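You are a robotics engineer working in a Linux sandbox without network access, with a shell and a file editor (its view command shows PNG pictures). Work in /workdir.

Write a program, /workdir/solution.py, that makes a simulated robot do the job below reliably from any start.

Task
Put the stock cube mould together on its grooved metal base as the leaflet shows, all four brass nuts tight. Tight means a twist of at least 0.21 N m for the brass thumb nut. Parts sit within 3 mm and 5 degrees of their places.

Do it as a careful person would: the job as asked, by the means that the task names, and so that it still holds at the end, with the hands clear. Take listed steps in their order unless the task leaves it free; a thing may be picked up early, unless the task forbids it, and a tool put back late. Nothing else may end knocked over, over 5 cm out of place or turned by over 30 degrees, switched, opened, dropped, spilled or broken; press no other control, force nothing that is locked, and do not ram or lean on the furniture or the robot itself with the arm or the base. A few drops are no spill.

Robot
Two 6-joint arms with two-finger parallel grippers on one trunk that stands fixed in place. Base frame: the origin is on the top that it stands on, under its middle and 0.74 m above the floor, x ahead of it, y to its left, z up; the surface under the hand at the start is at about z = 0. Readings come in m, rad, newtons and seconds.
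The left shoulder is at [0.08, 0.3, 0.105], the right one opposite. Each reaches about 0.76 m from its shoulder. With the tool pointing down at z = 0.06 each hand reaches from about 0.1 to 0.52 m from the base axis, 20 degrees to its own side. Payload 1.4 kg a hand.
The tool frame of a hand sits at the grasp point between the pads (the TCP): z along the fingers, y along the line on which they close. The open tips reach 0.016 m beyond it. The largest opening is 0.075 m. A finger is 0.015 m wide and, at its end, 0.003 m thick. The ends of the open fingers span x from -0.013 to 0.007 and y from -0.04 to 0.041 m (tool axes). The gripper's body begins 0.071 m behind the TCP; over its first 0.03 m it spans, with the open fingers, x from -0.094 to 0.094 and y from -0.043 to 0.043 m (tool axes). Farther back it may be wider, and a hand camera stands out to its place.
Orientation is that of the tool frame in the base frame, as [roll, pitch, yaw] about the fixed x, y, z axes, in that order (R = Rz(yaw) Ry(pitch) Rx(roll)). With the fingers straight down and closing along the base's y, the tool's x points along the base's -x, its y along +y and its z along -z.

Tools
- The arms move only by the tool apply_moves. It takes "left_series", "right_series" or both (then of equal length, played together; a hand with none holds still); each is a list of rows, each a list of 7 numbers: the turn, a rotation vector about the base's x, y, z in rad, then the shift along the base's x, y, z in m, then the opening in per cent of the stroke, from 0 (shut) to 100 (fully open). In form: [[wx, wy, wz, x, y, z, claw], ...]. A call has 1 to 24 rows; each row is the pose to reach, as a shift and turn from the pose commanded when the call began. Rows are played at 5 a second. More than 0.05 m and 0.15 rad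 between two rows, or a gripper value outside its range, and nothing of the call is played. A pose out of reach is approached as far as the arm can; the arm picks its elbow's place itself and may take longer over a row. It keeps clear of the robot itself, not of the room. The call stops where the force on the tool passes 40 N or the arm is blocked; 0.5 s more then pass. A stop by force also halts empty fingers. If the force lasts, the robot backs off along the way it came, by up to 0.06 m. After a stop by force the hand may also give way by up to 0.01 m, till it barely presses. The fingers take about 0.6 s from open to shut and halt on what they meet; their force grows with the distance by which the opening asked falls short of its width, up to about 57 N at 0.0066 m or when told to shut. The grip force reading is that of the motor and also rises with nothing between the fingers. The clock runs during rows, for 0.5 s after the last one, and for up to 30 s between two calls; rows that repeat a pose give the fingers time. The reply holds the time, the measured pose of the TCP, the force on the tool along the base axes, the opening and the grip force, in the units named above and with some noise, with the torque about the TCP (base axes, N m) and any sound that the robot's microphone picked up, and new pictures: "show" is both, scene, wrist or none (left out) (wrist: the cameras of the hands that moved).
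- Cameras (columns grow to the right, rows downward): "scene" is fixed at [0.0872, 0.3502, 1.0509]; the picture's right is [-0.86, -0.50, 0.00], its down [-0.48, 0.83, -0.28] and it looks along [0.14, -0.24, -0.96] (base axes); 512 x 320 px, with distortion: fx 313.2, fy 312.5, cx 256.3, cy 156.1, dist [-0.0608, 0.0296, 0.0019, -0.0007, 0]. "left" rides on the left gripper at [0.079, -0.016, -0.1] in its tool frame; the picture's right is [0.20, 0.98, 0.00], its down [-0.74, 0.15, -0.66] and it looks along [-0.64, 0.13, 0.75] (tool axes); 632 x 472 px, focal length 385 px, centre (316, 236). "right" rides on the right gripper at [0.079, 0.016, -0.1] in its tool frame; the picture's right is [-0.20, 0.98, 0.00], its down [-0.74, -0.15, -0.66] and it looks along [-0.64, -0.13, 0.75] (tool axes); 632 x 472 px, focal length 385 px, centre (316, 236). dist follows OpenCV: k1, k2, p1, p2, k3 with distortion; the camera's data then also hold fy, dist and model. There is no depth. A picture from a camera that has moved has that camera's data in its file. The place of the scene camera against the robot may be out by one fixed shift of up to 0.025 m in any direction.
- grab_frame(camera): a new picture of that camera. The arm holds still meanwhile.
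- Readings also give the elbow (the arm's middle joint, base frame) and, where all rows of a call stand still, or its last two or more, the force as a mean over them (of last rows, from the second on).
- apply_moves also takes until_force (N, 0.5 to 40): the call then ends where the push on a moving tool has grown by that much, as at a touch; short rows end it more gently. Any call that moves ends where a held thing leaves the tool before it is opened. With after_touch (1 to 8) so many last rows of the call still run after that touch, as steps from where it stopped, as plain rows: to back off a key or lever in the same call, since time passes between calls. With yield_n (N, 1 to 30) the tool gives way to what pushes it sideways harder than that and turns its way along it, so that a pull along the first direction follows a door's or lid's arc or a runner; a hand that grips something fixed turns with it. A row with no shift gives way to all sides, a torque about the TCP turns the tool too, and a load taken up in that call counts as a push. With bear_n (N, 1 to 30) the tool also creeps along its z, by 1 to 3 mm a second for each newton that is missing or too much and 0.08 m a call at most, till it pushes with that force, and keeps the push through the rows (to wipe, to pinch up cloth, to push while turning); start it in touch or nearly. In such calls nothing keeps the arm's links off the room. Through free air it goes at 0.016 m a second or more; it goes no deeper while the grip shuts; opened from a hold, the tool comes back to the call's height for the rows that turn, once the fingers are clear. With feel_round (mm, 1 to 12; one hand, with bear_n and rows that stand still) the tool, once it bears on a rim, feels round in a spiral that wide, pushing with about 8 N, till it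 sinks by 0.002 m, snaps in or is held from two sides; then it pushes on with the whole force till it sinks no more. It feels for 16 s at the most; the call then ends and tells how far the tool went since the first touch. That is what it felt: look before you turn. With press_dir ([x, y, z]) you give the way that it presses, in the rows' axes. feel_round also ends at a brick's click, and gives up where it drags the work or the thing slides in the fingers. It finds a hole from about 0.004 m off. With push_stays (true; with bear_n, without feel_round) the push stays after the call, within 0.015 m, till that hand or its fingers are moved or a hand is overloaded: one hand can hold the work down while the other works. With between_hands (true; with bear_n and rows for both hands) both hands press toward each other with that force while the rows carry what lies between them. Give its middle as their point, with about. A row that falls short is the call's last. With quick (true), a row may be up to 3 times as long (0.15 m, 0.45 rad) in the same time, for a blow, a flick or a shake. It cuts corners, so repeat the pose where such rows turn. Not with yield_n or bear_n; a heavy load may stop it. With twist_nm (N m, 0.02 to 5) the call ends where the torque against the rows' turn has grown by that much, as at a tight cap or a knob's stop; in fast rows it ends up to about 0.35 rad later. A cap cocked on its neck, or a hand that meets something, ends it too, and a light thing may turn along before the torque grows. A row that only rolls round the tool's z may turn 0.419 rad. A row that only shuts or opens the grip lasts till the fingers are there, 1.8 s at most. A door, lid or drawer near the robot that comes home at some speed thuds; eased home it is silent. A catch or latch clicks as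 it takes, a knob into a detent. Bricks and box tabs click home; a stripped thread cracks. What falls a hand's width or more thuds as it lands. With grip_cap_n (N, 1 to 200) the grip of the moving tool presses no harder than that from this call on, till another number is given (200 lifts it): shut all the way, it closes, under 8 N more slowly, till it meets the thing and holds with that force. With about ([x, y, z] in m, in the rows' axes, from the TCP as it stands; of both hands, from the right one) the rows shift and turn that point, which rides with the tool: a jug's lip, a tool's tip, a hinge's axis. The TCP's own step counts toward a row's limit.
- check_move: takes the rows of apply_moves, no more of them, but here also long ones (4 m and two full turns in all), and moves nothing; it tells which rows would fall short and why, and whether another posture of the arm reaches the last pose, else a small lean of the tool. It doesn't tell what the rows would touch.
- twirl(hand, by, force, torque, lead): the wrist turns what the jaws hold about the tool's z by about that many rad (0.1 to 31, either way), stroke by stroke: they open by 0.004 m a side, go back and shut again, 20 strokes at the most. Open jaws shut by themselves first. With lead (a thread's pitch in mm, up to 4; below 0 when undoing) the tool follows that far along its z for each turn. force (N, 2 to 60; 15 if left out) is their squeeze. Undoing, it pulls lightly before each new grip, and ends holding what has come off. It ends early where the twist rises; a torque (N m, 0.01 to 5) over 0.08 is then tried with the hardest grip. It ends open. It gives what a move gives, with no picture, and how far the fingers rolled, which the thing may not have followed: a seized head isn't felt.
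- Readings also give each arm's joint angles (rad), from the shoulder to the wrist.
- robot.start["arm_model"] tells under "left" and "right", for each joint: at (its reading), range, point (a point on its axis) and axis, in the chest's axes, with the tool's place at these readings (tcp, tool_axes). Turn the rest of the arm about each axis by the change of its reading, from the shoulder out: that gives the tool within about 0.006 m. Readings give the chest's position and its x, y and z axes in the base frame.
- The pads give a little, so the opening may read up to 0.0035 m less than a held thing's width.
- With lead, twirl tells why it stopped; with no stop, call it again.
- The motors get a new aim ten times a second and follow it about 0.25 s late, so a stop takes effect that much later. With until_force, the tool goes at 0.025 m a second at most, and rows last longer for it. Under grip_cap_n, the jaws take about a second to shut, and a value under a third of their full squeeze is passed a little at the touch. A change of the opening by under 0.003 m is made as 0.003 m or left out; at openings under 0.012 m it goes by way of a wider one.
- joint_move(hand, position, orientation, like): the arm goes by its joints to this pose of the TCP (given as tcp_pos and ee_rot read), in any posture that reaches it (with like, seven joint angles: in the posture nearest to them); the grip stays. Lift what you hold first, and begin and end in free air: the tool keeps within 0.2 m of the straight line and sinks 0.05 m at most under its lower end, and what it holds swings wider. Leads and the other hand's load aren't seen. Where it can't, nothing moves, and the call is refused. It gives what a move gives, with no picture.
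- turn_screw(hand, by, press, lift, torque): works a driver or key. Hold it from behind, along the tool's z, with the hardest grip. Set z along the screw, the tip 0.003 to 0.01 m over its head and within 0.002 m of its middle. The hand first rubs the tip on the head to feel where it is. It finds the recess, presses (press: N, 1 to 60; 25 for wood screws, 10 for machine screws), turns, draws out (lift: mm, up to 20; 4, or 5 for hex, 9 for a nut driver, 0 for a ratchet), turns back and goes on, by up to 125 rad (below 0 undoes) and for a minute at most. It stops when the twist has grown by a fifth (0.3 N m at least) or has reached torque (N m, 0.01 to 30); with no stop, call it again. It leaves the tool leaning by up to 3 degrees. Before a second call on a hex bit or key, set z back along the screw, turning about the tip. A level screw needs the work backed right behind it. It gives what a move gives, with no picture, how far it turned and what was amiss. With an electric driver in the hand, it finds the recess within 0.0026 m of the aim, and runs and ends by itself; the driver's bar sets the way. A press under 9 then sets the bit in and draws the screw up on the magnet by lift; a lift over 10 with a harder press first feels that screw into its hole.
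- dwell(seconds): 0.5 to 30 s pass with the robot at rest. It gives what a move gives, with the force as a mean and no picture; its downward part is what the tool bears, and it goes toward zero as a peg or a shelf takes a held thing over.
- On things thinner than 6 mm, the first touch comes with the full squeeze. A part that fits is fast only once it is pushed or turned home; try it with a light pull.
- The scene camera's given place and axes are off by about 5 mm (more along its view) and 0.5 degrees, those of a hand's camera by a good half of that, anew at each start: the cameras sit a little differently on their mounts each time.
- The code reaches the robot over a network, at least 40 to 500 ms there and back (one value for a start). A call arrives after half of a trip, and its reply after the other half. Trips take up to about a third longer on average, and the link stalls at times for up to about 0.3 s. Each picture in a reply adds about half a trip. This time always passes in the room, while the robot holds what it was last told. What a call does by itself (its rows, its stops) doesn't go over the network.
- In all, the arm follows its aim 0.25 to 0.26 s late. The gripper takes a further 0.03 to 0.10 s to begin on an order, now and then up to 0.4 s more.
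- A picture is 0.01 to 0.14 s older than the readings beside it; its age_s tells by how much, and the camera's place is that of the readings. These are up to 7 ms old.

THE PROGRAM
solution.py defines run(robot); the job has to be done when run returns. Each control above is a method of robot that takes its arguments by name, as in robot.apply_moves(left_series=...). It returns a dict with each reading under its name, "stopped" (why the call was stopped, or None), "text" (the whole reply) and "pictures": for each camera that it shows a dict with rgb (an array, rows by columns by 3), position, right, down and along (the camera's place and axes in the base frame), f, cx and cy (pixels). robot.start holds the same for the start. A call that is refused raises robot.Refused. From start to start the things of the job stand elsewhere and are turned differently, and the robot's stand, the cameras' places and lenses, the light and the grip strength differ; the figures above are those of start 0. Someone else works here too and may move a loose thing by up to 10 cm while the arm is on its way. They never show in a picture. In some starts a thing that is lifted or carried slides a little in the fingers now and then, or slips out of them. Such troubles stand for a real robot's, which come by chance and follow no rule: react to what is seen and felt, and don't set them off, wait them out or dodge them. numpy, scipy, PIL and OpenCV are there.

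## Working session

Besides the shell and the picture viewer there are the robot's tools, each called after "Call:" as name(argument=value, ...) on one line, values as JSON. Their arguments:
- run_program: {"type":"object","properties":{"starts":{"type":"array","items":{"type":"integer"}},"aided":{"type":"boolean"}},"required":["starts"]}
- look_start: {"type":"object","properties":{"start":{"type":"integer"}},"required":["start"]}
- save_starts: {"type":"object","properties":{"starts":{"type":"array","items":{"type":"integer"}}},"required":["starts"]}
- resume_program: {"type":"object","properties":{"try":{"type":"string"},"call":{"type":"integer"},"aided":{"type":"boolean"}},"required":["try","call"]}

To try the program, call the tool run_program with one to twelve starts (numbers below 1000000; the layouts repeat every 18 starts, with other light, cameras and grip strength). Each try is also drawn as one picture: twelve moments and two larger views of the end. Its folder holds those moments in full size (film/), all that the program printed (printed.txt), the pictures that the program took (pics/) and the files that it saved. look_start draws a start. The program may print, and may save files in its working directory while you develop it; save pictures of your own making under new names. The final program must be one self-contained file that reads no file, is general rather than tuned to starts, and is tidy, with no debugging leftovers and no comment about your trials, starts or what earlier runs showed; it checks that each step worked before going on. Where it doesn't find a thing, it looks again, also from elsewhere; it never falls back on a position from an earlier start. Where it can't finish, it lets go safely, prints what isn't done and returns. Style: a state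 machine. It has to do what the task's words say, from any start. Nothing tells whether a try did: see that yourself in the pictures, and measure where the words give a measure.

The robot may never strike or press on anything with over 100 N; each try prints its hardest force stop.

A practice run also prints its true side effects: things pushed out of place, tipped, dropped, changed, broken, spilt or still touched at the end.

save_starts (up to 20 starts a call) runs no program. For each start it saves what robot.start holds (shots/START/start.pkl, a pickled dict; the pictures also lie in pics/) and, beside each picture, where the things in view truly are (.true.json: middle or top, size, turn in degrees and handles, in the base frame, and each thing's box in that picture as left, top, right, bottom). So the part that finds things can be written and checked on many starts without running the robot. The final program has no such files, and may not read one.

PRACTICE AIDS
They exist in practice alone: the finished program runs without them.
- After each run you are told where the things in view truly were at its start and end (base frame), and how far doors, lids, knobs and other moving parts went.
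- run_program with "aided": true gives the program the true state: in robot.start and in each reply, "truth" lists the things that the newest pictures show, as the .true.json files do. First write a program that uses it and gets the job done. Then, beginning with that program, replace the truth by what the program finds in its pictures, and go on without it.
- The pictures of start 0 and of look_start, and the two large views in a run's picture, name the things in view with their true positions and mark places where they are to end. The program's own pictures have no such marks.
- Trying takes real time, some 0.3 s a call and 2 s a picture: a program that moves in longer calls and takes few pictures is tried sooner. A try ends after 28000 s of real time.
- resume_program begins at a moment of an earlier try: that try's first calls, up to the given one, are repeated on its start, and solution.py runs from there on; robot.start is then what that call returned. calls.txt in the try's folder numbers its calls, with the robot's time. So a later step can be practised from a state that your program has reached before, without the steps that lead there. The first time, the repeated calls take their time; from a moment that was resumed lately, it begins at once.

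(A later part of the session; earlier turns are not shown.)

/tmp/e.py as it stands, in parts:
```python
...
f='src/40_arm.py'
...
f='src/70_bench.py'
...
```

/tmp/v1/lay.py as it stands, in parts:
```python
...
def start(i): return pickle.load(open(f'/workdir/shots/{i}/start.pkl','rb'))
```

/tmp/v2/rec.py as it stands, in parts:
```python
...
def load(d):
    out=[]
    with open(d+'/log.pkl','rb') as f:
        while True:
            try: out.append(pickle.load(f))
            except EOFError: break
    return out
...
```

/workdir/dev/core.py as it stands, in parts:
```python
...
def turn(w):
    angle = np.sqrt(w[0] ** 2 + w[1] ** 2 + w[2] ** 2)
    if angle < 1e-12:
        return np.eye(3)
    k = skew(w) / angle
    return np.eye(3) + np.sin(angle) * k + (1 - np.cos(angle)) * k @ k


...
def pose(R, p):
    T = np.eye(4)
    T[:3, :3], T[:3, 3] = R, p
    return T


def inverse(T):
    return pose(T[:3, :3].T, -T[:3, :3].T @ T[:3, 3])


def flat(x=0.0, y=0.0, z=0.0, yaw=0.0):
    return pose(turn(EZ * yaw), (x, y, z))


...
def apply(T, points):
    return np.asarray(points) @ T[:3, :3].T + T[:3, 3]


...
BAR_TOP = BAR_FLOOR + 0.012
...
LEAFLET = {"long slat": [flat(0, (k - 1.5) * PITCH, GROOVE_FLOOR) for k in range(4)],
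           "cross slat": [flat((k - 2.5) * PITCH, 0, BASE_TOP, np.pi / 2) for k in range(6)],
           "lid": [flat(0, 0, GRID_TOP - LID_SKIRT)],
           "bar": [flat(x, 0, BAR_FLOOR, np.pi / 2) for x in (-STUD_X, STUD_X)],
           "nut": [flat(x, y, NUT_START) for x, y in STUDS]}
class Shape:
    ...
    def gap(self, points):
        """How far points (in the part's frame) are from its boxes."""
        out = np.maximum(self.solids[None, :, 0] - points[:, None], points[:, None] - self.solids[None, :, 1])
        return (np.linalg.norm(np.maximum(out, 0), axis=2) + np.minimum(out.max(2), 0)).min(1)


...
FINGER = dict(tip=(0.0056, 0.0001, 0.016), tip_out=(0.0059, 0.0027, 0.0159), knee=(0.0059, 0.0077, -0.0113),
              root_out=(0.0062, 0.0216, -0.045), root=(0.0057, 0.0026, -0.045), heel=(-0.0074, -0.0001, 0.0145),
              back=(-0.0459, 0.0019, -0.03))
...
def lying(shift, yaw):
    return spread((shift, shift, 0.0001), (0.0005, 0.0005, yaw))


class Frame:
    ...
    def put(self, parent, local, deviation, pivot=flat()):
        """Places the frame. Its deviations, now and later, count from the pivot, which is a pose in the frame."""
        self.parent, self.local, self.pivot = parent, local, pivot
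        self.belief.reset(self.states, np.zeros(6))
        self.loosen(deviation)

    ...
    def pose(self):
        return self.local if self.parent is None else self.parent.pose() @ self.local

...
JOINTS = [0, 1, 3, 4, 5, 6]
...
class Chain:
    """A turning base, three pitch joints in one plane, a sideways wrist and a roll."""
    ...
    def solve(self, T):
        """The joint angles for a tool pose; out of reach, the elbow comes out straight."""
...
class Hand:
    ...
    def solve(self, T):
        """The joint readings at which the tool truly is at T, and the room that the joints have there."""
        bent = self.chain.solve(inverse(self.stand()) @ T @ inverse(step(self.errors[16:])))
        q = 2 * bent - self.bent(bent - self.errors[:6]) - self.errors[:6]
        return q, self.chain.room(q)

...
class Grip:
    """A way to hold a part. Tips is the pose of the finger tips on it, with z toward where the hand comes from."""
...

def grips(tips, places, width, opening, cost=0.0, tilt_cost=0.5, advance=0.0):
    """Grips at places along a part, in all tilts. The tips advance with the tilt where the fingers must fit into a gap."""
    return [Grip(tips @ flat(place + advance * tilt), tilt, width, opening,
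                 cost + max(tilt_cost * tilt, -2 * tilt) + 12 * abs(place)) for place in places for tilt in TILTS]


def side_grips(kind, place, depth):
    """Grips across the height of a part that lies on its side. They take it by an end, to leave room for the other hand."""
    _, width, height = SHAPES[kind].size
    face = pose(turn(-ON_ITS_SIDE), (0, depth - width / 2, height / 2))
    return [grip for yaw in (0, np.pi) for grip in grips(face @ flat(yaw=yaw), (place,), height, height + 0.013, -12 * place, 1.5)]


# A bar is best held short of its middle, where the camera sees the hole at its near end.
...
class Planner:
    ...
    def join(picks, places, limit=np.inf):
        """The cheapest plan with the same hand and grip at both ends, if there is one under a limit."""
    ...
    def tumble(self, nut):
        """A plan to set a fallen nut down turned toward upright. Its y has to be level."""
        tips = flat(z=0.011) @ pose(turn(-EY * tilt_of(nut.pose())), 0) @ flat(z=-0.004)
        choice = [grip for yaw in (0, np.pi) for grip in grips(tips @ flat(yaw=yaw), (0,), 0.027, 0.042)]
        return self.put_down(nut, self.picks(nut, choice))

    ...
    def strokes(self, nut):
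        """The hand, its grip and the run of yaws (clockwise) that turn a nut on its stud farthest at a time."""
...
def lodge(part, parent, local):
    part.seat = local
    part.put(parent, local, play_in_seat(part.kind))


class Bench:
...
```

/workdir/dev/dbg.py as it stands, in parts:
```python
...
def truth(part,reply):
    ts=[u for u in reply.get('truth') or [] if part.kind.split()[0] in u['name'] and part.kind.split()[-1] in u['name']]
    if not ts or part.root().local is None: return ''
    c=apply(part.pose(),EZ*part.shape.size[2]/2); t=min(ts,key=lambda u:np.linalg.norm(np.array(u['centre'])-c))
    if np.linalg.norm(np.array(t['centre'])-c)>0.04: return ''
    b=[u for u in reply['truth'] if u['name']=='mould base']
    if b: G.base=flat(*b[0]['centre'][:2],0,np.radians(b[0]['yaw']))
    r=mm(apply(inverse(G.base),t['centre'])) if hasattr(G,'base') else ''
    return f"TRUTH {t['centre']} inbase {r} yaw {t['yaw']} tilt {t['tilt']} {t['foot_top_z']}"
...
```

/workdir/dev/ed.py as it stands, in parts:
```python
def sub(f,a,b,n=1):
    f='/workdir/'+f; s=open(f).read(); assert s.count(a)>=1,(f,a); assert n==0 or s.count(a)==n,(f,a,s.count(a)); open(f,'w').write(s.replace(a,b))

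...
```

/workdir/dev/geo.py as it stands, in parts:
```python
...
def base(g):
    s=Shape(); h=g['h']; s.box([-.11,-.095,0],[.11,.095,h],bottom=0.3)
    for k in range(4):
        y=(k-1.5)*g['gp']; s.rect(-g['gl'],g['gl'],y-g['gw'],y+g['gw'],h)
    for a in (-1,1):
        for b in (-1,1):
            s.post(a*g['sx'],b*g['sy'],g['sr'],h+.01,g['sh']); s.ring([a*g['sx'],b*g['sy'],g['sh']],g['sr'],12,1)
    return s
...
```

```bash
cd /workdir; grep -n "FINGER\|def finger_hulls" src/*.py; sed -n '/^FINGER_TIP/,$p' src/10_shapes.py; grep -n '"nut"' src/10_shapes.py; sed -n '/def nut_shape/,/^$/p' src/10_shapes.py; grep -n "def outline" -A8 src/10_shapes.py
```

```text
src/10_shapes.py:20:FINGER_TIP = 0.016
src/10_shapes.py:208:FINGER = dict(tip=(0.0056, 0.0001, 0.016), tip_out=(0.0059, 0.0027, 0.0159), knee=(0.0059, 0.0077, -0.0113),
src/10_shapes.py:220:        at = {name: finger_point(corner, side, opening) for name, corner in FINGER.items()}
src/10_shapes.py:228:def finger_hulls(opening):
src/10_shapes.py:230:    point = [FINGER[name] for name in ("tip", "tip_out", "heel", "knee")]
src/10_shapes.py:231:    knee = [FINGER["knee"], (0.006, 0.001, -0.0113), (-0.031, 0.001, -0.0113), (-0.031, 0.0077, -0.0113)]
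src/60_plan.py:19:        self.tool = tips @ tool_down((0, 0, 0), 0, tilt) @ flat(z=-FINGER_TIP)
FINGER_TIP = 0.016
STUDS = [(x, y) for x in (-STUD_X, STUD_X) for y in (-STUD_Y, STUD_Y)]
# The leaflet's steps, each with its seats on the base.
LEAFLET = {"long slat": [flat(0, (k - 1.5) * PITCH, GROOVE_FLOOR) for k in range(4)],
           "cross slat": [flat((k - 2.5) * PITCH, 0, BASE_TOP, np.pi / 2) for k in range(6)],
           "lid": [flat(0, 0, GRID_TOP - LID_SKIRT)],
           "bar": [flat(x, 0, BAR_FLOOR, np.pi / 2) for x in (-STUD_X, STUD_X)],
           "nut": [flat(x, y, NUT_START) for x, y in STUDS]}


class Shape:
    """Points on a part's edges and the boxes that fill it.

    A row of edges holds the point, the edge's direction, the normals of the two faces that meet
    there and a weight. Posts are upright cylinders, whose outline depends on the eye. Echoes are
    shifts that leave most of its edges on each other.
    """

    def __init__(self, size=None, colour=GREY, spacing=0.004):
        self.size, self.colour, self.spacing = size, colour, spacing
        self.edges = np.zeros((0, 13))
        self.solids = np.zeros((0, 2, 3))
        self.posts, self.echoes = [], []

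    def edge(self, a, b, face, other=None, weight=1.0):
        a, b = np.array(a, float), np.array(b, float)
        length = np.linalg.norm(b - a)
        count = max(1, round(length / self.spacing))
        along = (np.arange(count)[:, None] + 0.5) / count
        rest = np.r_[(b - a) / length, face, face if other is None else other, weight]
        self.edges = np.vstack([self.edges, np.hstack([a + along * (b - a), np.tile(rest, (count, 1))])])

    def solid(self, low, high):
        self.solids = np.concatenate([self.solids, [[low, high]]])

    def box(self, low, high, foot=0.3, weight=1.0):
        self.solid(low, high)
        ends, axes = np.array([low, high], float), np.eye(3)
        for k, u, v in itertools.product(range(3), (0, 1), (0, 1)):
            i, j = (k + 1) % 3, (k + 2) % 3
            a = ends[0].copy()
            a[i], a[j] = ends[u, i], ends[v, j]
            b = a.copy()
            b[k] = ends[1, k]
            share = foot if k != 2 and a[2] == ends[0, 2] else 1.0
            if share:
                self.edge(a, b, axes[i] * (2 * u - 1), axes[j] * (2 * v - 1), weight * share)

    def slot(self, half_length, y, half_width, z, weight=1.0):
        for sign in (-1, 1):
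            side = y + sign * half_width
            self.edge((-half_length, side, z), (half_length, side, z), EZ, weight=weight)
            end = sign * half_length
            self.edge((end, y - half_width, z), (end, y + half_width, z), EZ, weight=2 * weight)

    def ring(self, x, y, z, radius, count, rim=True, face=EZ, funnel=0.0, weight=1.0):
        angle = np.arange(count) * 2 * np.pi / count
        out = np.c_[np.cos(angle), np.sin(angle), 0 * angle]
        faces = np.cos(funnel) * face - np.sin(funnel) * out
        rows = np.c_[(x, y, z) + radius * out, np.cross(EZ, out), faces, out if rim else faces, np.full(count, weight)]
        self.edges = np.vstack([self.edges, rows])

    def post(self, x, y, radius, low, high):
        self.posts.append((x, y, radius, low, high))
        for a, b in ((0.92, 0.38), (0.7, 0.7), (0.38, 0.92))[(0 if radius > 0.01 else 1):(3 if radius > 0.01 else 2)]:
            self.solid((x - a * radius, y - b * radius, low), (x + a * radius, y + b * radius, high))

    def facing(self, eye):
        """The edge rows that are turned toward an eye (given in the part's frame)."""
        sight = eye - self.edges[:, :3]
        sight /= np.linalg.norm(sight, axis=1)[:, None]
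        cosine = np.maximum((sight * self.edges[:, 6:9]).sum(1), (sight * self.edges[:, 9:12]).sum(1))
        rows = [self.edges[cosine > 0.03]]
        for x, y, radius, low, high in self.posts:
            dx, dy = eye[0] - x, eye[1] - y
            if np.hypot(dx, dy) > 1.2 * radius:
                z = np.arange(low + 0.002, high - 0.001, self.spacing)
                for sign in (-1, 1):
                    angle = np.arctan2(dy, dx) + sign * np.arccos(radius / np.hypot(dx, dy))
                    row = np.tile(np.r_[x + radius * np.cos(angle), y + radius * np.sin(angle), 0, EZ, EZ, EZ, 1], (len(z), 1))
                    row[:, 2] = z
                    rows.append(row)
        return np.vstack(rows)

    def hides(self, points, eye):
        """Which points (in the part's frame) it hides from the eye."""
        if not len(self.solids) or not len(points):
            return np.zeros(len(points), bool)
        ray = eye - points
        ray = np.where(np.abs(ray) < 1e-9, 1e-9, ray)[:, None]
        one = (self.solids[None, :, 0] + 0.0003 - points[:, None]) / ray
        two = (self.solids[None, :, 1] - 0.0003 - points[:, None]) / ray
        enter, leave = np.minimum(one, two).max(2), np.maximum(one, two).min(2)
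        return ((leave > np.maximum(enter, 0.004)) & (enter < 1)).any(1)

    def outline(self):
        """Points on the edges of the box round the part."""
        length, width, height = self.size
        return np.array([(x, y, z) for x in np.linspace(-length / 2, length / 2, int(length / 0.025) + 2)
                         for y in np.linspace(-width / 2, width / 2, int(width / 0.025) + 2) for z in (0, height)])

    def gap(self, points):
        """How far points (in the part's frame) are from its boxes."""
        out = np.maximum(self.solids[None, :, 0] - points[:, None], points[:, None] - self.solids[None, :, 1])
        return (np.linalg.norm(np.maximum(out, 0), axis=2) + np.minimum(out.max(2), 0)).min(1)


def base_shape():
    shape = Shape((0.22, 0.19, BASE_TOP))
    shape.box((-0.11, -0.095, 0), (0.11, 0.095, BASE_TOP), foot=0.15)
    for k in range(4):
        shape.slot(0.0905, (k - 1.5) * PITCH, 0.003, BASE_TOP, 0.7)
    for x, y in STUDS:
        shape.post(x, y, 0.004, BASE_TOP + 0.006, STUD_TOP)
        shape.ring(x, y, STUD_TOP, 0.004, 10)
    return shape


def slat_shape(half_length, height, notches, upward, colour):
    """A slat with notches that open upward or downward."""
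    shape = Shape((2 * half_length, 2 * SLAT, height), colour, 0.003)
    mouth, back = (height, 0.0) if upward else (0.0, height)
    out = EZ if upward else -EZ
    root, chamfer = mouth - 0.0145 * out[2], 0.0013
    centres = (np.arange(notches) - (notches - 1) / 2) * PITCH
    marks = np.r_[-half_length, np.c_[centres - 0.003, centres + 0.003].ravel(), half_length]
    shape.solid((-half_length, -SLAT, min(root, back)), (half_length, SLAT, max(root, back)))
    for a, b in zip(marks[::2], marks[1::2]):
        inner = root - 0.001 * out[2]
        shape.solid((a, -SLAT, min(inner, mouth)), (b, SLAT, max(inner, mouth)))
        cut = [chamfer * (abs(x) < half_length) for x in (a, b)]
        for side in (-1, 1):
            shape.edge((a + cut[0], side * SLAT, mouth), (b - cut[1], side * SLAT, mouth), out, side * EY)
        for x, sign, c in ((a, -1, cut[0]), (b, 1, cut[1])):
            shape.edge((x - sign * c, -SLAT, mouth), (x - sign * c, SLAT, mouth), out, out if c else sign * EX)
            for side in (-1, 1):
                y = side * SLAT
                shape.edge((x, y, root if c else back), (x, y, mouth - c * out[2]), sign * EX, side * EY)
    for side in (-1, 1):
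        y = side * SLAT
        shape.edge((-half_length, y, back), (half_length, y, back), -out, side * EY)
        shape.edge((side * half_length, -SLAT, back), (side * half_length, SLAT, back), -out, side * EX, 2.0)
        for x in centres:
            shape.edge((x - 0.003, y, root), (x + 0.003, y, root), out, side * EY)
    return shape


def rack_shape(half_length, half_width, slots, pitch, slot_length):
    shape = Shape((2 * half_length, 2 * half_width, RACK_TOP), WOOD)
    shape.box((-half_length, -half_width, 0), (half_length, half_width, RACK_TOP), foot=0.15)
    shape.slots, shape.echoes = (np.arange(slots) - (slots - 1) / 2) * pitch, [-pitch * EY, pitch * EY]
    for y in shape.slots:
        shape.slot(slot_length / 2 + 0.001, y, 0.0033, RACK_TOP, 0.3)
    return shape


def lid_shape():
    shape = Shape((0.191, 0.131, LID_TOP), GREEN)
    shape.box((-0.0949, -0.0649, 0.0003), (0.0949, 0.0649, LID_TOP - 0.0001))
    shape.box((-0.023, -0.007, LID_TOP), (0.023, 0.007, 0.035), weight=0.7)
    return shape


def bar_shape():
    shape = Shape((0.19, 0.024, 0.012), WOOD, 0.003)
    shape.box((-0.0949, -0.0119, 0), (0.0949, 0.0119, 0.0118))
    shape.solids[0, 1, 2] = under_chamfer = 0.0108
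    shape.edges[np.abs(shape.edges[:, 0]) > 0.0945, 12] *= 1.5
    shape.echoes = [0.006 * k * EX for k in range(-10, 11) if k]
    for x in (-STUD_Y, STUD_Y):
        shape.ring(x, 0, 0.012, 0.0062, 14, rim=False, weight=0.5)
        shape.ring(x, 0, under_chamfer, 0.005, 14, rim=False, funnel=np.pi / 4)
    return shape


def nut_shape():
    shape = Shape((2 * NUT_RADIUS, 2 * NUT_RADIUS, NUT_HEIGHT), BRASS, 0.002)
    shape.post(0, 0, NUT_RADIUS, NUT_COLLAR, NUT_HEIGHT)
    shape.solid((-0.007, -0.007, 0), (0.007, 0.007, NUT_COLLAR + 0.001))
    shape.ring(0, 0, NUT_HEIGHT, NUT_RADIUS, 48)
    shape.ring(0, 0, NUT_COLLAR, NUT_RADIUS, 48, face=-EZ, weight=0.5)
    shape.ring(0, 0, NUT_HEIGHT, 0.0043, 18, rim=False)
    shape.ring(0, 0, 0, 0.0043, 18, rim=False, face=-EZ)
    shape.ring(0, 0, 0, 0.008, 28, rim=False, face=-EZ, weight=0.5)
    return shape


# A finger's corners in tool axes, with y counted outward from its pad.
FINGER = dict(tip=(0.0056, 0.0001, 0.016), tip_out=(0.0059, 0.0027, 0.0159), knee=(0.0059, 0.0077, -0.0113),
              root_out=(0.0062, 0.0216, -0.045), root=(0.0057, 0.0026, -0.045), heel=(-0.0074, -0.0001, 0.0145),
              back=(-0.0459, 0.0019, -0.03))


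def finger_point(corner, side, opening):
    return np.array([corner[0], side * (opening / 2 + corner[1]), corner[2]])


def fingers_shape(opening):
    shape = Shape(colour=DARK, spacing=0.002)
    for side in (-1, 1):
        at = {name: finger_point(corner, side, opening) for name, corner in FINGER.items()}
        for a, b, face, weight in (("tip", "tip_out", EX, 3), ("tip_out", "knee", EX, 1), ("knee", "root_out", EX, 0.3),
                                   ("tip", "root", side * EY, 0.5), ("tip", "heel", -side * EY, 1),
                                   ("heel", "back", -side * EY, 0.5)):
            shape.edge(at[a], at[b], face, weight=weight)
    return shape


def finger_hulls(opening):
    """Convex pieces that cover both fingers as the hand's camera sees them."""
    point = [FINGER[name] for name in ("tip", "tip_out", "heel", "knee")]
    knee = [FINGER["knee"], (0.006, 0.001, -0.0113), (-0.031, 0.001, -0.0113), (-0.031, 0.0077, -0.0113)]
    root = [(0.007, 0.002, -0.062), (0.007, 0.03, -0.058), (-0.075, 0.002, -0.062), (-0.075, 0.03, -0.062)]
    return [np.array([finger_point(corner, side, opening) for corner in piece])
            for side in (-1, 1) for piece in (point + knee, knee + root)]


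def gripper_points(opening, camera):
    """Points on the outside of the fingers, the gripper's body and the camera, in tool axes."""
    points = []
    for z in np.r_[0.016:-0.02:-0.006, -0.03:-0.072:-0.01]:
        back = np.interp(-z, (-0.0145, 0.03, 0.071), (-0.0074, -0.046, -0.09))
        thick = np.interp(-z, (-0.016, 0.0113, 0.045), (0.003, 0.0077, 0.0216))
        for x in np.linspace(back, 0.006, int((0.006 - back) / 0.012) + 2):
            points += [(x, side * min(opening / 2 + y, 0.046), z) for side in (-1, 1) for y in (0, thick)]
    points += itertools.product(np.linspace(-0.094, 0.04, 8), np.linspace(-0.043, 0.043, 5), (-0.071,))
    points += itertools.product((-0.094, 0.04), (-0.043, 0, 0.043), (-0.1, -0.16))
    points += itertools.product((0.055, 0.08, 0.105), camera[1] + np.array([-0.023, 0, 0.023]), (-0.083, -0.105, -0.13))
    return np.array(points)


SHAPES = {"base": base_shape(), "long rack": rack_shape(0.1003, 0.0602, 4, 0.030, 0.18),
          "cross rack": rack_shape(0.0705, 0.096, 6, 0.032, 0.12), "long slat": slat_shape(0.09, 0.036, 6, True, GREY),
          "cross slat": slat_shape(0.06, 0.028, 4, False, ORANGE), "lid": lid_shape(), "bar": bar_shape(),
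          "nut": nut_shape()}
27:           "nut": [flat(x, y, NUT_START) for x, y in STUDS]}
254:          "nut": nut_shape()}
def nut_shape():
    shape = Shape((2 * NUT_RADIUS, 2 * NUT_RADIUS, NUT_HEIGHT), BRASS, 0.002)
    shape.post(0, 0, NUT_RADIUS, NUT_COLLAR, NUT_HEIGHT)
    shape.solid((-0.007, -0.007, 0), (0.007, 0.007, NUT_COLLAR + 0.001))
    shape.ring(0, 0, NUT_HEIGHT, NUT_RADIUS, 48)
    shape.ring(0, 0, NUT_COLLAR, NUT_RADIUS, 48, face=-EZ, weight=0.5)
    shape.ring(0, 0, NUT_HEIGHT, 0.0043, 18, rim=False)
    shape.ring(0, 0, 0, 0.0043, 18, rim=False, face=-EZ)
    shape.ring(0, 0, 0, 0.008, 28, rim=False, face=-EZ, weight=0.5)
    return shape

115:    def outline(self):
116-        """Points on the edges of the box round the part."""
117-        length, width, height = self.size
118-        return np.array([(x, y, z) for x in np.linspace(-length / 2, length / 2, int(length / 0.025) + 2)
119-                         for y in np.linspace(-width / 2, width / 2, int(width / 0.025) + 2) for z in (0, height)])
120-
121-    def gap(self, points):
122-        """How far points (in the part's frame) are from its boxes."""
123-        out = np.maximum(self.solids[None, :, 0] - points[:, None], points[:, None] - self.solids[None, :, 1])
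```

```bash
cd /workdir; cat src/74_fit.py; W=190 dev/lg.sh 037_start436 1131 1182 | grep -v "STATE\|obs " | head -70
```

```text
# ----------------------------------------------------------------------------------------------
# Putting a held part into its place
# ----------------------------------------------------------------------------------------------

# Where a held bar is along its length shows least well, so its attempts are spread out that way.
BAR_SHIFTS = (0.0, -0.0035, 0.0035, 0.0065)


class Fitting:
    def __init__(self, bench, plan):
        self.bench, self.hand, self.part, self.target = bench, plan.hand, plan.part, plan.target
        self.gate = GATES[self.part.kind] if self.target.seat else 0.016
        self.slotted = self.part.kind == "long slat" or self.part.kind == "cross slat" and not self.target.seat
        self.pitch, self.shift = 0.004 / (self.part.shape.size[0] / 2), 0.0

    def goal(self, z, x=0.0, y=0.0, yaw=0.0, pitch=0.0):
        """The tool pose that has the part this far off its target."""
        off = flat(x + self.shift, y, 0, yaw) @ pose(turn(-EY * pitch), 0)
        return raised(where(self.target) @ off @ inverse(self.part.local), z)

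    def height(self):
        return astray(self.part, self.target)[1]

    def strayed(self):
        return astray(self.part, self.target)[0] > (0.012 if self.part.kind == "bar" else 0.0045)

    def interlocked(self):
        """Whether a cross slat is so deep in the long slats that it could drag them out with it."""
        if self.part.kind != "cross slat" or not self.target.seat or self.target.parent.local is None:
            return False
        sideways, upward = astray(self.part, self.target)
        return sideways < 0.012 and upward < 0.02

    def look(self):
        self.bench.watch(self.hand, self.target.parent, may_hide=self.target.parent if self.part.kind == "lid" else None)
        if self.part.shape.echoes:
            self.bench.recount(self.hand.picture, self.hand, self.part)

    def carry(self):
        """Lifts the part and brings it over its target. The lid hides the base, so that is first seen from two sides."""
        bench, hand = self.bench, self.hand
        bench.rise(hand)
        bench.watch(hand, None)
        if self.part.kind == "lid" and self.target.seat:
            for spin in (0.9, -0.9):
                bench.travel(hand, shifted(self.goal(0.05), turn(EZ * (spin + yaw_of(self.goal(0)))) @ (-0.07, 0, 0)))
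                bench.watch(hand, self.target.parent)
        bench.travel(hand, self.goal(self.gate + 0.03))
        self.look()

    def fit(self):
        hand, drift = self.hand, 0.0
        if self.target.parent is None:
            hand.go(self.goal(self.gate))
            hand.go(self.goal(-0.002), 0.005, touch=True)
            return
        ready = (self.gate, 0.003, 0, 0, self.pitch) if self.slotted else (self.gate,)
        for attempt, shift in enumerate(BAR_SHIFTS):
            self.shift = shift * (self.part.kind == "bar")
            if not self.interlocked():
                if self.height() < self.gate / 2:
                    hand.go(raised(hand.pose(), self.gate - self.height()), 0.012)
                hand.go(self.goal(*ready))
                self.bench.aim(hand, lambda: self.goal(*ready), self.look, 3, side=0.001, height=0.0015 if self.slotted else 0.0025)
            elif attempt > 1:
                break
            if self.slotted:
                self.slot_in(drift)
            else:
                self.ease_in(0.5 + 0.5 * attempt)
            self.look()
            if self.height() < HOME[self.part.kind] and not self.strayed():
                if self.part.kind == "lid" and apart(self.part.pose(), where(self.target)) > 0.0009:
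                    self.bench.aim(hand, lambda: self.goal(0.002), self.look, 3, side=0.0006, height=0.001, lean=0.01)
                return
            drift = np.clip(drift + 0.7 * (inverse(where(self.target)) @ self.part.pose())[1, 3], -0.003, 0.003)
        raise Misfit(f"the {self.part.kind} doesn't go home")

    def slot_in(self, drift):
        """Feels a slat's near end into its slot, draws it up against the slot's end, and lets the rest down."""
        pitch = self.pitch
        path = [(0.012, 0.003, 0, pitch)] + [(0.008, 0.003, yaw, pitch) for yaw in (0, 0.012, 0.025, 0, -0.012, -0.025, -0.012, 0)]
        pushes = [(0, 0, 0)] * 2 + [(0, 0, -1)] * 7
        path += [(0.006, 0, 0, pitch), (0.005, 0, 0, 0.8 * pitch), (0.004, 0, 0, 0.4 * pitch)]
        pushes += [(-1.5, 0, -1), (-2.5, 0, -1), (-2.5, 0, -1)]
        for k, yaw in enumerate((0, 0.012, 0, -0.012, 0, 0.015, 0, -0.015, 0, 0)):
            path.append((max(0.0, 0.003 - 0.001 * k), 0, yaw, 0))
            pushes.append((-2.0 * (k < 5), 0, -2))
        poses = [self.goal(z, x, -drift, yaw, slope) for z, x, yaw, slope in path]
        self.hand.trace(poses, pushes=np.array(pushes) @ where(self.target)[:3, :3].T, touch=True)

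    def ease_in(self, sway):
        """Lets the part down in short steps that steer it back over its seat, and wriggles it where it catches."""
        hand, catches = self.hand, 0
        if self.height() > self.gate - 0.003:
            hand.go(self.goal(self.gate - 0.004))
            hand.settle(self.goal((inverse(where(self.target)) @ self.part.pose())[2, 3]), side=0.0012, height=0.002, tries=2)
        for count in range(1, 16):
            before = self.height()
            hand.trace([self.goal(max(before - drop, -0.001)) for drop in (0.0025, 0.005)], touch=True)
            if self.height() < 0.0015 or self.strayed() and not self.interlocked():
                return
            caught = self.height() > before - 0.0012
            if caught or count % 3 == 2:
                self.look()
            if caught:
                if catches == 3 or catches and self.height() < HOME[self.part.kind]:
                    return
                catches += 1
                self.wriggle(sway + 0.5 * catches)

    def wriggle(self, sway):
        """Presses the part down lightly while it sways round its place; a slat between notches only sways lengthwise."""
        height, angles = self.height(), np.arange(20) * np.pi / 4
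        across = not (self.part.kind == "cross slat" and height < 0.022)
        size = np.interp(angles, (0, 2 * np.pi, 3.5 * np.pi, angles[-1]), (0.4, 1, 1, 0))
        heights = np.interp(angles, (0, 3 * np.pi), (height, max(0.0, height - 0.004)))
        rounds = np.c_[np.cos(angles), across * np.sin(angles), across * np.sin(1.5 * angles)] * size[:, None]
        poses = [self.goal(z, *offset) for z, offset in zip(heights, rounds * (0.0015, 0.0015, 0.012))]
        self.hand.trace(poses, pushes=(rounds * (sway, sway, 0) - EZ) @ where(self.target)[:3, :3].T, touch=True)

    def release(self):
        hand, part, target = self.hand, self.part, self.target
        hand.relax()
        local = inverse(target.parent.pose()) @ part.pose() if target.seat and self.height() > HOME[part.kind] else target.local
        hand.open_to(hand.grip.opening, 2)
        hand.held = None
        doubt = spread((0.0015, 0.0015, 0.002), (0.03, 0.02, 0.015)) if target.parent else lying(0.004, 0.04)
        part.put(target.parent, local, doubt)
        hand.go(raised(hand.pose(), 0.035), 0.012)

    def inspect(self):
        """Makes sure that the part sits in its target after it was let go."""
        bench, hand, part, target = self.bench, self.hand, self.part, self.target
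        if part.kind == "lid":
            for _, view in bench.vantages(part.pose(), 0.13, hands=[hand])[:1]:
                bench.travel(hand, view)
        doubt = spread((0.003, 0.003, 0.007), (0.08, 0.05, 0.03)) if target.parent else lying(0.01, 0.1)
        seen = tilt_of(target.local) < 0.1 and bench.sight(hand, part, alone=[part], doubts=[{part: doubt}])
        if not seen or target.parent and not is_home(part, target):
            raise Lost(part)
        if target.parent:
            lodge(part, target.parent, target.local)
[1131] open 0.042 -> 0.0422 0.1 F [1.1 1.2 0.7] T [20. 10. 20.]
[1131] STROKES right tilt 0.4 span 2.3 0.5s
[1132] travel right [0.7 2.6 0.2 2.9 -1.8 5.4]
[1133] nut [60. -79.9 66.7] inbase [-59.3 81.1 75. ] yaw -103.0 tilt 0 [0.067, 0.083]
[1134] go [-0.1 -0.2 -1. -2.5 2.4 -1.4] F [4.3 2.5 1.2]
[1135] step [1.1 -0.6 1.6 4.3 -5.5 -4.3] F [-4.3 -2. -1.1] T [20. -60. -40.] 
[1136] nut [60. -80.1 66.7] inbase [-59.3 81.1 75. ] yaw -103.0 tilt 0 [0.067, 0.083]
[1137] settle 1 [0.3 -0.6 1.2 1.8 -3.7 -1.4]
[1138] nut [60. -80.1 66.7] inbase [-59.3 81.1 75. ] yaw -103.0 tilt 0 [0.067, 0.083]
[1139] open 0 -> 0.0269 51.7 F [1.3 1.2 1.6] T [90. -350. -80.]
[1140] step [0.6 -1.2 0.5 -4.8 -5. -9.3] F [6.3 1.5 2.6] T [-60. 270. 60.] 
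[1140] TWIST 8 1 91 60
[1141] step [0.7 -0.6 0.6 -5. -2.6 -11.5] F [1.6 0. 0.9] T [70. -40. 10.] 
[1141] TWIST 8 1 16 10
[1142] step [0.6 -0.6 1.4 -4.2 -2.3 -13.3] F [0.2 0.1 0.2] T [-210. 150. 40.] 
[1142] TWIST 8 1 39 40
[1143] step [0.3 -0.9 1.3 -4.7 -8.5 -3.6] F [-3.9 -3.7 -0.9] T [310. -150. 20.] 
[1143] TWIST 8 1 57 20
[1145] open 0.042 -> 0.0418 0.0 F [1.3 0.9 1. ] T [-10. -10. -10.]
[1146] step [1.8 0.8 2.7 4.3 -4.4 0.9] F [-3.4 -2.1 -1.9] T [10. -50. -40.] 
[1147] nut [60. -80.1 66.5] inbase [-59.3 81.1 75. ] yaw 127.0 tilt 0 [0.067, 0.083]
[1148] settle 1 [-0.8 -1.7 -0.1 -3.1 2.7 -2.5]
[1149] nut [60. -80.1 66.5] inbase [-59.3 81.1 75. ] yaw 127.0 tilt 0 [0.067, 0.083]
[1150] open 0 -> 0.0269 51.7 F [2.6 0.6 3.3] T [20. -160. -20.]
[1151] step [0.8 -1.3 1.1 -5.9 -6.2 -8.7] F [5.3 3.1 2.9] T [-40. 240. 90.] 
[1151] TWIST 8 1 114 90
[1152] step [0.7 -0.8 1.3 -6.7 -2.4 -15.6] F [2.9 2.7 3.4] T [-110. 90. 70.] 
[1152] TWIST 8 1 67 70
[1153] step [0.8 -1.1 2. -4.6 -1.3 -9.2] F [-2. -2.2 0.8] T [-150. 90. 60.] 
[1153] TWIST 8 1 78 60
[1154] step [0.2 -0.7 2. -5.1 -6.1 -11.2] F [-3.6 -3.4 0.1] T [280. -170. 50.] 
[1154] TWIST 8 1 83 50
[1156] open 0.042 -> 0.0418 0.1 F [1.8 1.8 0.4] T [10. 20. 40.]
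[1157] step [4.3 -0.8 3.9 -2.9 -21.9 -4.2] F [-4.2 -1.5 -1.5] T [20. -60. 20.] 
[1158] nut [60. -80. 66.3] inbase [-59.3 81.1 74. ] yaw -6.0 tilt 0 [0.066, 0.082]
[1160] settle 2 [0.3 1.8 1.9 10.9 -11. 0.8]
[1161] nut [60. -80. 66.3] inbase [-59.3 81.1 74. ] yaw -6.0 tilt 0 [0.066, 0.082]
[1162] settle 1 [-1.1 0.3 1.7 3.5 -5.6 1.5]
[1163] open 0 -> 0.0265 51.2 F [2.4 0.8 3.1] T [-50. 80. 10.]
[1164] step [0.5 -0.7 0.9 -10.5 -10.6 -8.7] F [5.8 1.5 2.1] T [-150. 300. 0.] 
[1164] TWIST 8 1 32 0
[1165] step [0.5 0. 0.8 -4.3 -6.9 -14.9] F [5. 3.7 2. ] T [-150. -70. 70.] 
[1165] TWIST 8 1 75 70
[1166] step [0.9 -0.8 2. -4.3 -10. -11.7] F [-2.3 -1.2 -1. ] T [-80. -40. 10.] 
[1166] TWIST 8 1 20 10
[1167] step [0.7 -0.8 1.9 -7.1 -12.3 -15.7] F [-3.4 -3.7 -0.7] T [100. -60. 140.] 
[1167] TWIST 8 1 176 140
[1169] open 0.042 -> 0.0425 0.2 F [-1.3 -0.4 0. ] T [10. -10. -20.]
[1170] step [2.5 -0.9 3.3 3.7 -16.7 -2.9] F [-4.5 -2. -1.4] T [60. -10. -40.] 
[1171] nut [60. -79.9 66.1] inbase [-59.3 81.1 74. ] yaw -135.0 tilt 0 [0.066, 0.082]
[1174] settle 3 [0.1 0.5 -4.6 -6.5 -4.9 3.3]
[1175] nut [60. -80. 65.8] inbase [-59.3 81.1 74. ] yaw -135.0 tilt 0 [0.066, 0.082]
[1176] settle 1 [-0.2 -0.4 1.8 -5.6 -6. 1.5]
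[1177] open 0 -> 0.0269 50.7 F [4.8 3.4 2.4] T [-220. 310. -60.]
[1178] step [0. -2.6 -0.4 -6. 7.6 -25.8] F [5. 1.2 0.2] T [-20. 80. 140.] 
[1178] TWIST 8 1 158 140
[1179] step [-1.9 -2.6 -0.2 1.1 10. -47.7] F [4.5 1.9 0.8] T [-90. 50. 360.] 
[1179] TWIST 8 1 364 360
[1180] step [-3.6 -3. -0.3 1.6 16.8 -65.2] F [3.9 0.2 -6.2] T [-10. 90. 540.] 
[1180] TWIST 8 1 539 540
[1182] open 0.042 -> 0.0422 0.1 F [2.2 0. 0.5] T [70. -40. -40.]
[1182] STROKES left tilt 0.0 span 3.2 1.0s
```

```bash
cd /workdir/dev; cat > jl.py <<'E'
"""Joint-level trace: command (integrated from rows) minus readings."""
import sys
from core import *
from rec import load
np.set_printoptions(precision=0,suppress=True,linewidth=220)
run,side,a,b=sys.argv[1],sys.argv[2],int(sys.argv[3]),int(sys.argv[4]); ev=int(sys.argv[5]) if len(sys.argv)>5 else 1
L=load('/workdir/runs/'+run); st=L[0][3]; ch=Chain(st,side)
rd=lambda r:pose(Rotation.from_euler('xyz',r[side+'_ee_rot']).as_matrix(),r[side+'_tcp_pos'])
C=rd(st)
for n,name,kw,r,dt in L[1:]:
    if name!='apply_moves' or side+'_series' not in kw or 'refused' in r: continue
    row=np.array(kw[side+'_series'][-1]); C0=C; C=pose(turn(row[:3])@C[:3,:3],C[:3,3]+row[3:6])
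    if r['stopped']: C=rd(r)
    if a<=n<=b and n%ev==0 and (np.abs(row[:6]).max()>0 or not kw.get('show')):
        q=np.array(r[side+'_joint angles'])[JOINTS]; c=ch.solve(C)
        print(n,len(kw[side+'_series']),'claw%3.0f'%row[6],'q',q*1000,'dc',(c-ch.solve(C0))*1000,'lead',(c-q)*1000,'elb %.2f'%(q[2]+ch.bends[1]-ch.bends[0]),'F',np.array(r[side+'_force']),[k for k in r if 'reach' in k] or '')
E
OMP_NUM_THREADS=1 python3 jl.py 037_start436 right 1131 1182 | sed 's/\.//g; s/  */ /g; s/\[ /[/g'
```

```text
1131 2 claw 56 q [529 155 1805 1140 1592 930] dc [0 0 0 0 0 0] lead [-6 -10 5 5 -4 7] elb 157 F [1 1 1] 
1132 18 claw 56 q [606 637 1031 1040 1567 -31] dc [89 482 -782 -112 -28 -975] lead [6 -10 -3 -6 -7 -7] elb 079 F [7 4 2] 
1134 2 claw 56 q [611 630 1138 934 1564 -33] dc [6 -4 105 -104 -1 1] lead [6 -6 -5 -4 -5 -3] elb 090 F [4 2 1] 
1135 5 claw 56 q [552 874 709 1401 1204 -1222] dc [-69 264 -431 477 -363 -1189] lead [-4 14 -7 5 -8 -3] elb 047 F [-4 -2 -1] 
1137 1 claw 56 q [550 880 696 1407 1203 -1222] dc [-3 -0 -7 -0 -0 0] lead [-5 8 -1 -1 -7 -3] elb 046 F [1 1 1] 
1139 3 claw 0 q [550 880 695 1405 1204 -1222] dc [0 0 0 0 0 0] lead [-5 8 0 1 -8 -3] elb 046 F [1 1 2] 
1140 3 claw 0 q [559 794 852 1257 1234 -1011] dc [18 -113 169 -164 49 228] lead [4 -19 12 -15 11 13] elb 061 F [6 2 3] 
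1141 9 claw 0 q [599 635 1136 941 1497 -188] dc [41 -153 275 -308 264 824] lead [5 -13 3 -7 13 14] elb 090 F [2 0 1] 
1142 9 claw 0 q [649 684 1051 1044 1813 604] dc [50 80 -103 128 316 796] lead [6 18 -15 18 12 18] elb 081 F [0 0 0] 
1143 6 claw 0 q [668 836 775 1333 1941 1138] dc [20 144 -261 278 129 526] lead [7 10 -0 7 13 10] elb 054 F [-4 -4 -1] 
1144 1 claw 0 q [668 836 775 1333 1941 1138] dc [-1 -0 0 -0 -10 -4] lead [5 10 -0 7 4 7] elb 054 F [0 -1 1] 
1145 2 claw 56 q [668 836 778 1332 1941 1138] dc [0 0 0 0 0 0] lead [5 10 -3 8 4 7] elb 054 F [1 1 1] 
1146 9 claw 56 q [550 859 742 1381 1204 -1218] dc [-128 35 -62 60 -749 -2368] lead [-5 22 -29 19 -8 -5] elb 050 F [-3 -2 -2] 
1148 1 claw 56 q [552 874 702 1398 1203 -1222] dc [0 -1 -8 -0 -0 0] lead [-7 7 3 2 -7 -1] elb 046 F [5 2 2] 
1150 3 claw 0 q [550 876 705 1398 1203 -1223] dc [0 0 0 0 0 0] lead [-5 5 -0 2 -7 -0] elb 047 F [3 1 3] 
1151 3 claw 0 q [559 792 857 1253 1232 -1009] dc [17 -99 168 -146 48 226] lead [3 -10 16 0 12 11] elb 062 F [5 3 3] 
1152 9 claw 0 q [599 635 1141 935 1494 -192] dc [41 -151 273 -307 264 823] lead [4 -4 5 11 14 17] elb 090 F [3 3 3] 
1153 9 claw 0 q [651 684 1054 1040 1815 609] dc [50 80 -103 128 316 795] lead [3 27 -12 34 9 11] elb 081 F [-2 -2 1] 
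1154 6 claw 0 q [668 829 791 1319 1941 1131] dc [20 144 -261 278 129 526] lead [5 26 -9 33 12 15] elb 055 F [-4 -3 0] 
1155 1 claw 0 q [668 831 787 1323 1941 1133] dc [-2 -2 11 -12 -10 -12] lead [4 22 6 17 2 1] elb 055 F [3 2 6] 
1156 2 claw 56 q [667 831 791 1321 1941 1133] dc [0 0 0 0 0 0] lead [5 22 2 19 2 1] elb 055 F [2 2 0] 
1157 9 claw 56 q [550 869 728 1396 1189 -1222] dc [-128 37 -73 71 -749 -2360] lead [-6 21 -8 15 5 -3] elb 049 F [-4 -2 -2] 
1159 1 claw 56 q [550 885 700 1415 1220 -1222] dc [0 -0 -15 -0 32 -0] lead [-6 5 5 -4 7 -3] elb 046 F [2 1 0] 
1160 1 claw 56 q [548 885 691 1415 1208 -1222] dc [0 -0 -16 -0 -23 0] lead [-4 5 -2 -4 -5 -3] elb 045 F [-1 -0 0] 
1162 1 claw 56 q [548 887 686 1408 1204 -1222] dc [0 -0 -10 0 -7 0] lead [-4 3 -7 3 -8 -3] elb 045 F [-2 -1 0] 
1163 3 claw 0 q [548 887 684 1412 1199 -1222] dc [0 0 0 0 0 0] lead [-4 3 -5 -1 -3 -3] elb 044 F [2 1 3] 
1164 3 claw 0 q [555 794 857 1253 1225 -1012] dc [17 -110 187 -166 48 227] lead [6 -14 10 -8 19 14] elb 062 F [6 2 2] 
1165 9 claw 0 q [597 639 1131 946 1494 -192] dc [41 -151 271 -305 265 824] lead [5 -10 6 -5 15 18] elb 089 F [5 4 2] 
1166 9 claw 0 q [649 691 1042 1052 1810 607] dc [50 80 -104 129 316 796] lead [4 18 -9 18 14 15] elb 080 F [-2 -1 -1] 
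1167 6 claw 0 q [667 833 784 1325 1936 1126] dc [20 144 -260 278 129 526] lead [5 20 -11 23 17 22] elb 054 F [-3 -4 -1] 
1168 1 claw 0 q [667 834 782 1325 1934 1124] dc [-3 -0 5 -6 -16 -17] lead [3 19 -5 16 3 7] elb 054 F [-1 -2 1] 
1169 2 claw 56 q [667 840 778 1335 1934 1124] dc [0 0 0 0 0 0] lead [3 13 -1 6 3 7] elb 054 F [-1 -0 0] 
1170 9 claw 56 q [552 880 707 1405 1197 -1220] dc [-127 35 -66 65 -742 -2355] lead [-9 8 5 2 -2 -4] elb 047 F [-4 -2 -1] 
1172 1 claw 56 q [543 883 696 1408 1196 -1220] dc [-4 -0 -11 -0 -0 0] lead [-4 5 4 -1 -1 -4] elb 046 F [-5 -3 -1] 
1173 1 claw 56 q [550 885 696 1405 1196 -1220] dc [16 -0 -6 -0 -0 -0] lead [5 3 -2 2 -1 -4] elb 046 F [-2 -1 1] 
1174 1 claw 56 q [550 874 686 1417 1196 -1220] dc [-0 -32 3 -0 -0 -0] lead [5 -18 11 -10 -1 -4] elb 045 F [3 2 1] 
1176 1 claw 56 q [552 871 717 1388 1196 -1220] dc [0 1 19 -24 -0 0] lead [3 -14 -2 -5 -1 -4] elb 048 F [-2 -0 -0] 
1177 3 claw 0 q [552 866 719 1388 1194 -1220] dc [0 0 0 0 0 0] lead [3 -9 -4 -5 1 -4] elb 048 F [5 3 2] 
1178 3 claw 0 q [562 787 864 1244 1236 -1025] dc [10 -88 148 -143 54 227] lead [2 -18 -1 -4 13 29] elb 062 F [5 1 0] 
1179 9 claw 0 q [602 646 1121 942 1496 -223] dc [41 -149 268 -304 265 823] lead [4 -26 10 -6 19 49] elb 088 F [4 2 1] 
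1180 4 claw 0 q [621 639 1133 920 1616 54] dc [20 -4 -6 13 124 295] lead [4 -23 -8 29 23 68] elb 089 F [4 0 -6] 
1181 2 claw 0 q [621 639 1134 918 1616 56] dc [-0 6 0 -14 -15 -63] lead [4 -17 -9 17 8 3] elb 089 F [3 1 -3] 
1182 2 claw 56 q [621 639 1134 918 1614 56] dc [0 0 0 0 0 0] lead [4 -17 -9 17 10 3] elb 089 F [2 0 0] 
```

```bash
cd /workdir; python3 - <<'E'
import sys; sys.path.insert(0,'dev')
from ed import sub
sub('src/60_plan.py','''def grips(tips, places, width, opening, cost=0.0, tilt_cost=0.5, advance=0.0):
    """Grips at places along a part, in all tilts. The tips advance with the tilt where the fingers must fit into a gap."""
    return [Grip(tips @ flat(place + advance * tilt), tilt, width, opening,
''','''def grips(tips, places, width, opening, cost=0.0, tilt_cost=0.5, advance=0.0, floor=np.inf):
    """Grips at places along a part, in all tilts. The tips advance with the tilt where the fingers must fit into a gap.

    The floor is how far the table lies under the tips; they rise where a corner of theirs would dip into it.
    """
    return [Grip(tips @ flat(place + advance * tilt, 0, max(0.0, FINGER["tip_out"][0] * abs(tilt) - floor)), tilt, width, opening,
''')
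sub('src/60_plan.py','''    return [grip for yaw in (0, np.pi) for grip in grips(face @ flat(yaw=yaw), (place,), height, height + 0.013, -12 * place, 1.5)]
''','''    return [grip for yaw in (0, np.pi)
            for grip in grips(face @ flat(yaw=yaw), (place,), height, height + 0.013, -12 * place, 1.5, floor=width - depth)]
''')
sub('src/60_plan.py','''        choice = [grip for yaw in (0, np.pi) for grip in grips(tips @ flat(yaw=yaw), (0,), 0.027, 0.042)]
''','''        floor = -apply(inverse(tips), nut.shape.edges[:, :3])[:, 2].min()
        choice = [grip for yaw in (0, np.pi) for grip in grips(tips @ flat(yaw=yaw), (0,), 0.027, 0.042, floor=floor)]
''')
E
python3 dev/build.py; ls shots | head -50 | tr '\n' ' '; ls shots/0 shots/0/pics; cat > dev/stk.py <<'E'
"""Stroke options for the nuts of all layouts at several elbow limits."""
import sys,pickle,json,glob
from core import *
class R:
    def __init__(s,st): s.start=st
for n in range(18):
    st=pickle.load(open(f'/workdir/shots/{n}/start.pkl','rb'))
    tr=[u for f in glob.glob(f'/workdir/shots/{n}/pics/*.true.json') for u in (lambda j:j if isinstance(j,list) else j['things'])(json.load(open(f))) if u['name']=='mould base'][0]
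    b=Bench(R(st)); b.base.put(None,flat(*tr['centre'][:2],0,np.radians(tr['yaw'])),lying(.001,.01))
    for kind in LEAFLET:
        for p,seat in zip(b.things[kind],LEAFLET[kind]): lodge(p,b.base,seat if kind!='nut' else flat(*seat[:2,3],BAR_TOP))
    for nut in b.things['nut']:
        d=min(np.linalg.norm(nut.pose()[:2,3]-h.chain.foot[:2]) for h in b.hands)
        if d<0.40: continue
        out=[]
        for lim in (0,0.6,0.7,0.8):
            def strain(hand,T,*a,f=Planner.strain):
                q=hand.solve(T)[0]; return np.inf if q[2]+hand.chain.bends[1]-hand.chain.bends[0]<lim else f(b.planner,hand,T,*a)
            b.planner.strain=strain
            try:
                h,g,y=b.planner.strokes(nut); e=[h.solve(flat(*nut.pose()[:3,3],k)@g.tool)[0][2]+h.chain.bends[1]-h.chain.bends[0] for k in y]
                out.append('%s t%.1f s%.1f e%.2f-%.2f'%(h.side[0],g.tilt,np.ptp(y),min(e),max(e)))
            except Setback: out.append('none')
        print(n,'%.3f'%d,' | '.join(out))
E
cd dev; OMP_NUM_THREADS=1 python3 stk.py
```

```text
0 1 10 11 12 13 14 15 16 17 2 3 4 5 6 7 8 9 shots/0:
pics
start.pkl

shots/0/pics:
000_left.json
000_left.png
000_left.true.json
000_right.json
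000_right.png
000_right.true.json
000_scene.json
000_scene.png
000_scene.true.json
0 0.418 l t0.1 s3.2 e0.82-1.02 | l t0.1 s3.2 e0.82-1.02 | l t0.1 s3.2 e0.82-1.02 | l t0.1 s3.2 e0.82-1.02
0 0.461 l t0.2 s2.6 e0.59-0.66 | l t0.3 s2.8 e0.62-0.90 | l t0.4 s2.6 e0.72-1.10 | l t0.4 s2.2 e0.83-1.10
2 0.441 l t0.1 s3.2 e0.60-0.85 | l t0.1 s3.2 e0.60-0.85 | l t0.2 s3.2 e0.77-0.85 | l t0.3 s2.8 e0.82-1.05
2 0.501 r t0.4 s2.0 e0.47-0.80 | l t0.5 s2.0 e0.61-1.01 | r t0.5 s1.8 e0.73-1.03 | l t0.6 s1.8 e0.85-1.20
3 0.473 r t0.3 s2.4 e0.56-0.80 | r t0.4 s2.4 e0.66-1.02 | r t0.4 s2.2 e0.72-1.02 | r t0.5 s2.2 e0.83-1.20
3 0.449 l t0.2 s3.0 e0.69-0.77 | l t0.2 s3.0 e0.69-0.77 | l t0.2 s2.8 e0.70-0.77 | l t0.3 s2.4 e0.80-0.99
4 0.492 r t0.4 s2.2 e0.51-0.88 | r t0.5 s2.2 e0.65-1.09 | r t0.5 s2.0 e0.74-1.09 | r t0.5 s1.8 e0.81-1.09
4 0.424 r t0.1 s3.2 e0.76-0.97 | r t0.1 s3.2 e0.76-0.97 | r t0.1 s3.2 e0.76-0.97 | r t0.2 s3.2 e0.89-0.97
6 0.444 r t0.1 s3.2 e0.55-0.81 | r t0.2 s3.2 e0.74-0.82 | r t0.2 s3.2 e0.74-0.82 | r t0.3 s2.6 e0.82-1.02
6 0.413 r t0.1 s3.2 e0.86-1.05 | r t0.1 s3.2 e0.86-1.05 | r t0.1 s3.2 e0.86-1.05 | r t0.1 s3.2 e0.86-1.05
7 0.445 r t0.1 s3.2 e0.54-0.81 | r t0.2 s3.2 e0.73-0.81 | r t0.2 s3.2 e0.73-0.81 | r t0.3 s2.6 e0.81-1.02
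7 0.404 r t0.0 s3.2 e0.73-1.18 | r t0.0 s3.2 e0.73-1.18 | r t0.0 s3.2 e0.73-1.18 | r t0.1 s3.2 e0.94-1.11
8 0.428 l t0.1 s3.2 e0.74-0.95 | l t0.1 s3.2 e0.74-0.95 | l t0.1 s3.2 e0.74-0.95 | l t0.2 s3.2 e0.87-0.95
10 0.480 r t0.3 s2.2 e0.51-0.74 | r t0.4 s2.2 e0.65-0.97 | r t0.4 s2.0 e0.71-0.97 | r t0.5 s2.0 e0.84-1.16
10 0.406 r t0.0 s3.2 e0.71-1.16 | r t0.0 s3.2 e0.71-1.16 | r t0.0 s3.2 e0.71-1.16 | r t0.1 s3.2 e0.92-1.09
11 0.421 l t0.1 s3.2 e0.79-0.99 | l t0.1 s3.2 e0.79-0.99 | l t0.1 s3.2 e0.79-0.99 | l t0.2 s3.2 e0.91-0.99
11 0.471 l t0.3 s2.6 e0.55-0.82 | l t0.4 s2.6 e0.62-1.03 | l t0.4 s2.2 e0.75-1.03 | l t0.5 s2.2 e0.85-1.22
12 0.465 r t0.2 s2.4 e0.55-0.61 | r t0.3 s2.6 e0.62-0.87 | r t0.4 s2.4 e0.74-1.07 | r t0.5 s2.4 e0.82-1.25
12 0.482 l t0.3 s2.2 e0.49-0.72 | l t0.4 s2.2 e0.63-0.96 | l t0.5 s2.2 e0.75-1.15 | l t0.5 s2.0 e0.83-1.15
15 0.409 l t0.1 s3.2 e0.89-1.07 | l t0.1 s3.2 e0.89-1.07 | l t0.1 s3.2 e0.89-1.07 | l t0.1 s3.2 e0.89-1.07
15 0.462 l t0.3 s2.8 e0.62-0.90 | l t0.3 s2.8 e0.62-0.90 | l t0.4 s2.6 e0.72-1.10 | l t0.4 s2.2 e0.83-1.10
16 0.503 r t0.5 s2.2 e0.52-1.01 | r t0.5 s2.0 e0.62-1.01 | r t0.5 s1.8 e0.70-1.01 | r t0.6 s1.8 e0.86-1.20
16 0.444 r t0.1 s3.2 e0.56-0.81 | r t0.2 s3.2 e0.74-0.82 | r t0.2 s3.2 e0.74-0.82 | r t0.3 s2.6 e0.82-1.02
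17 0.487 l t0.4 s2.4 e0.50-0.92 | l t0.5 s2.4 e0.61-1.12 | l t0.5 s2.2 e0.71-1.12 | l t0.6 s2.2 e0.81-1.30
17 0.479 r t0.4 s2.6 e0.52-0.97 | r t0.4 s2.2 e0.66-0.97 | r t0.4 s2.0 e0.72-0.97 | r t0.5 s2.0 e0.85-1.17
```

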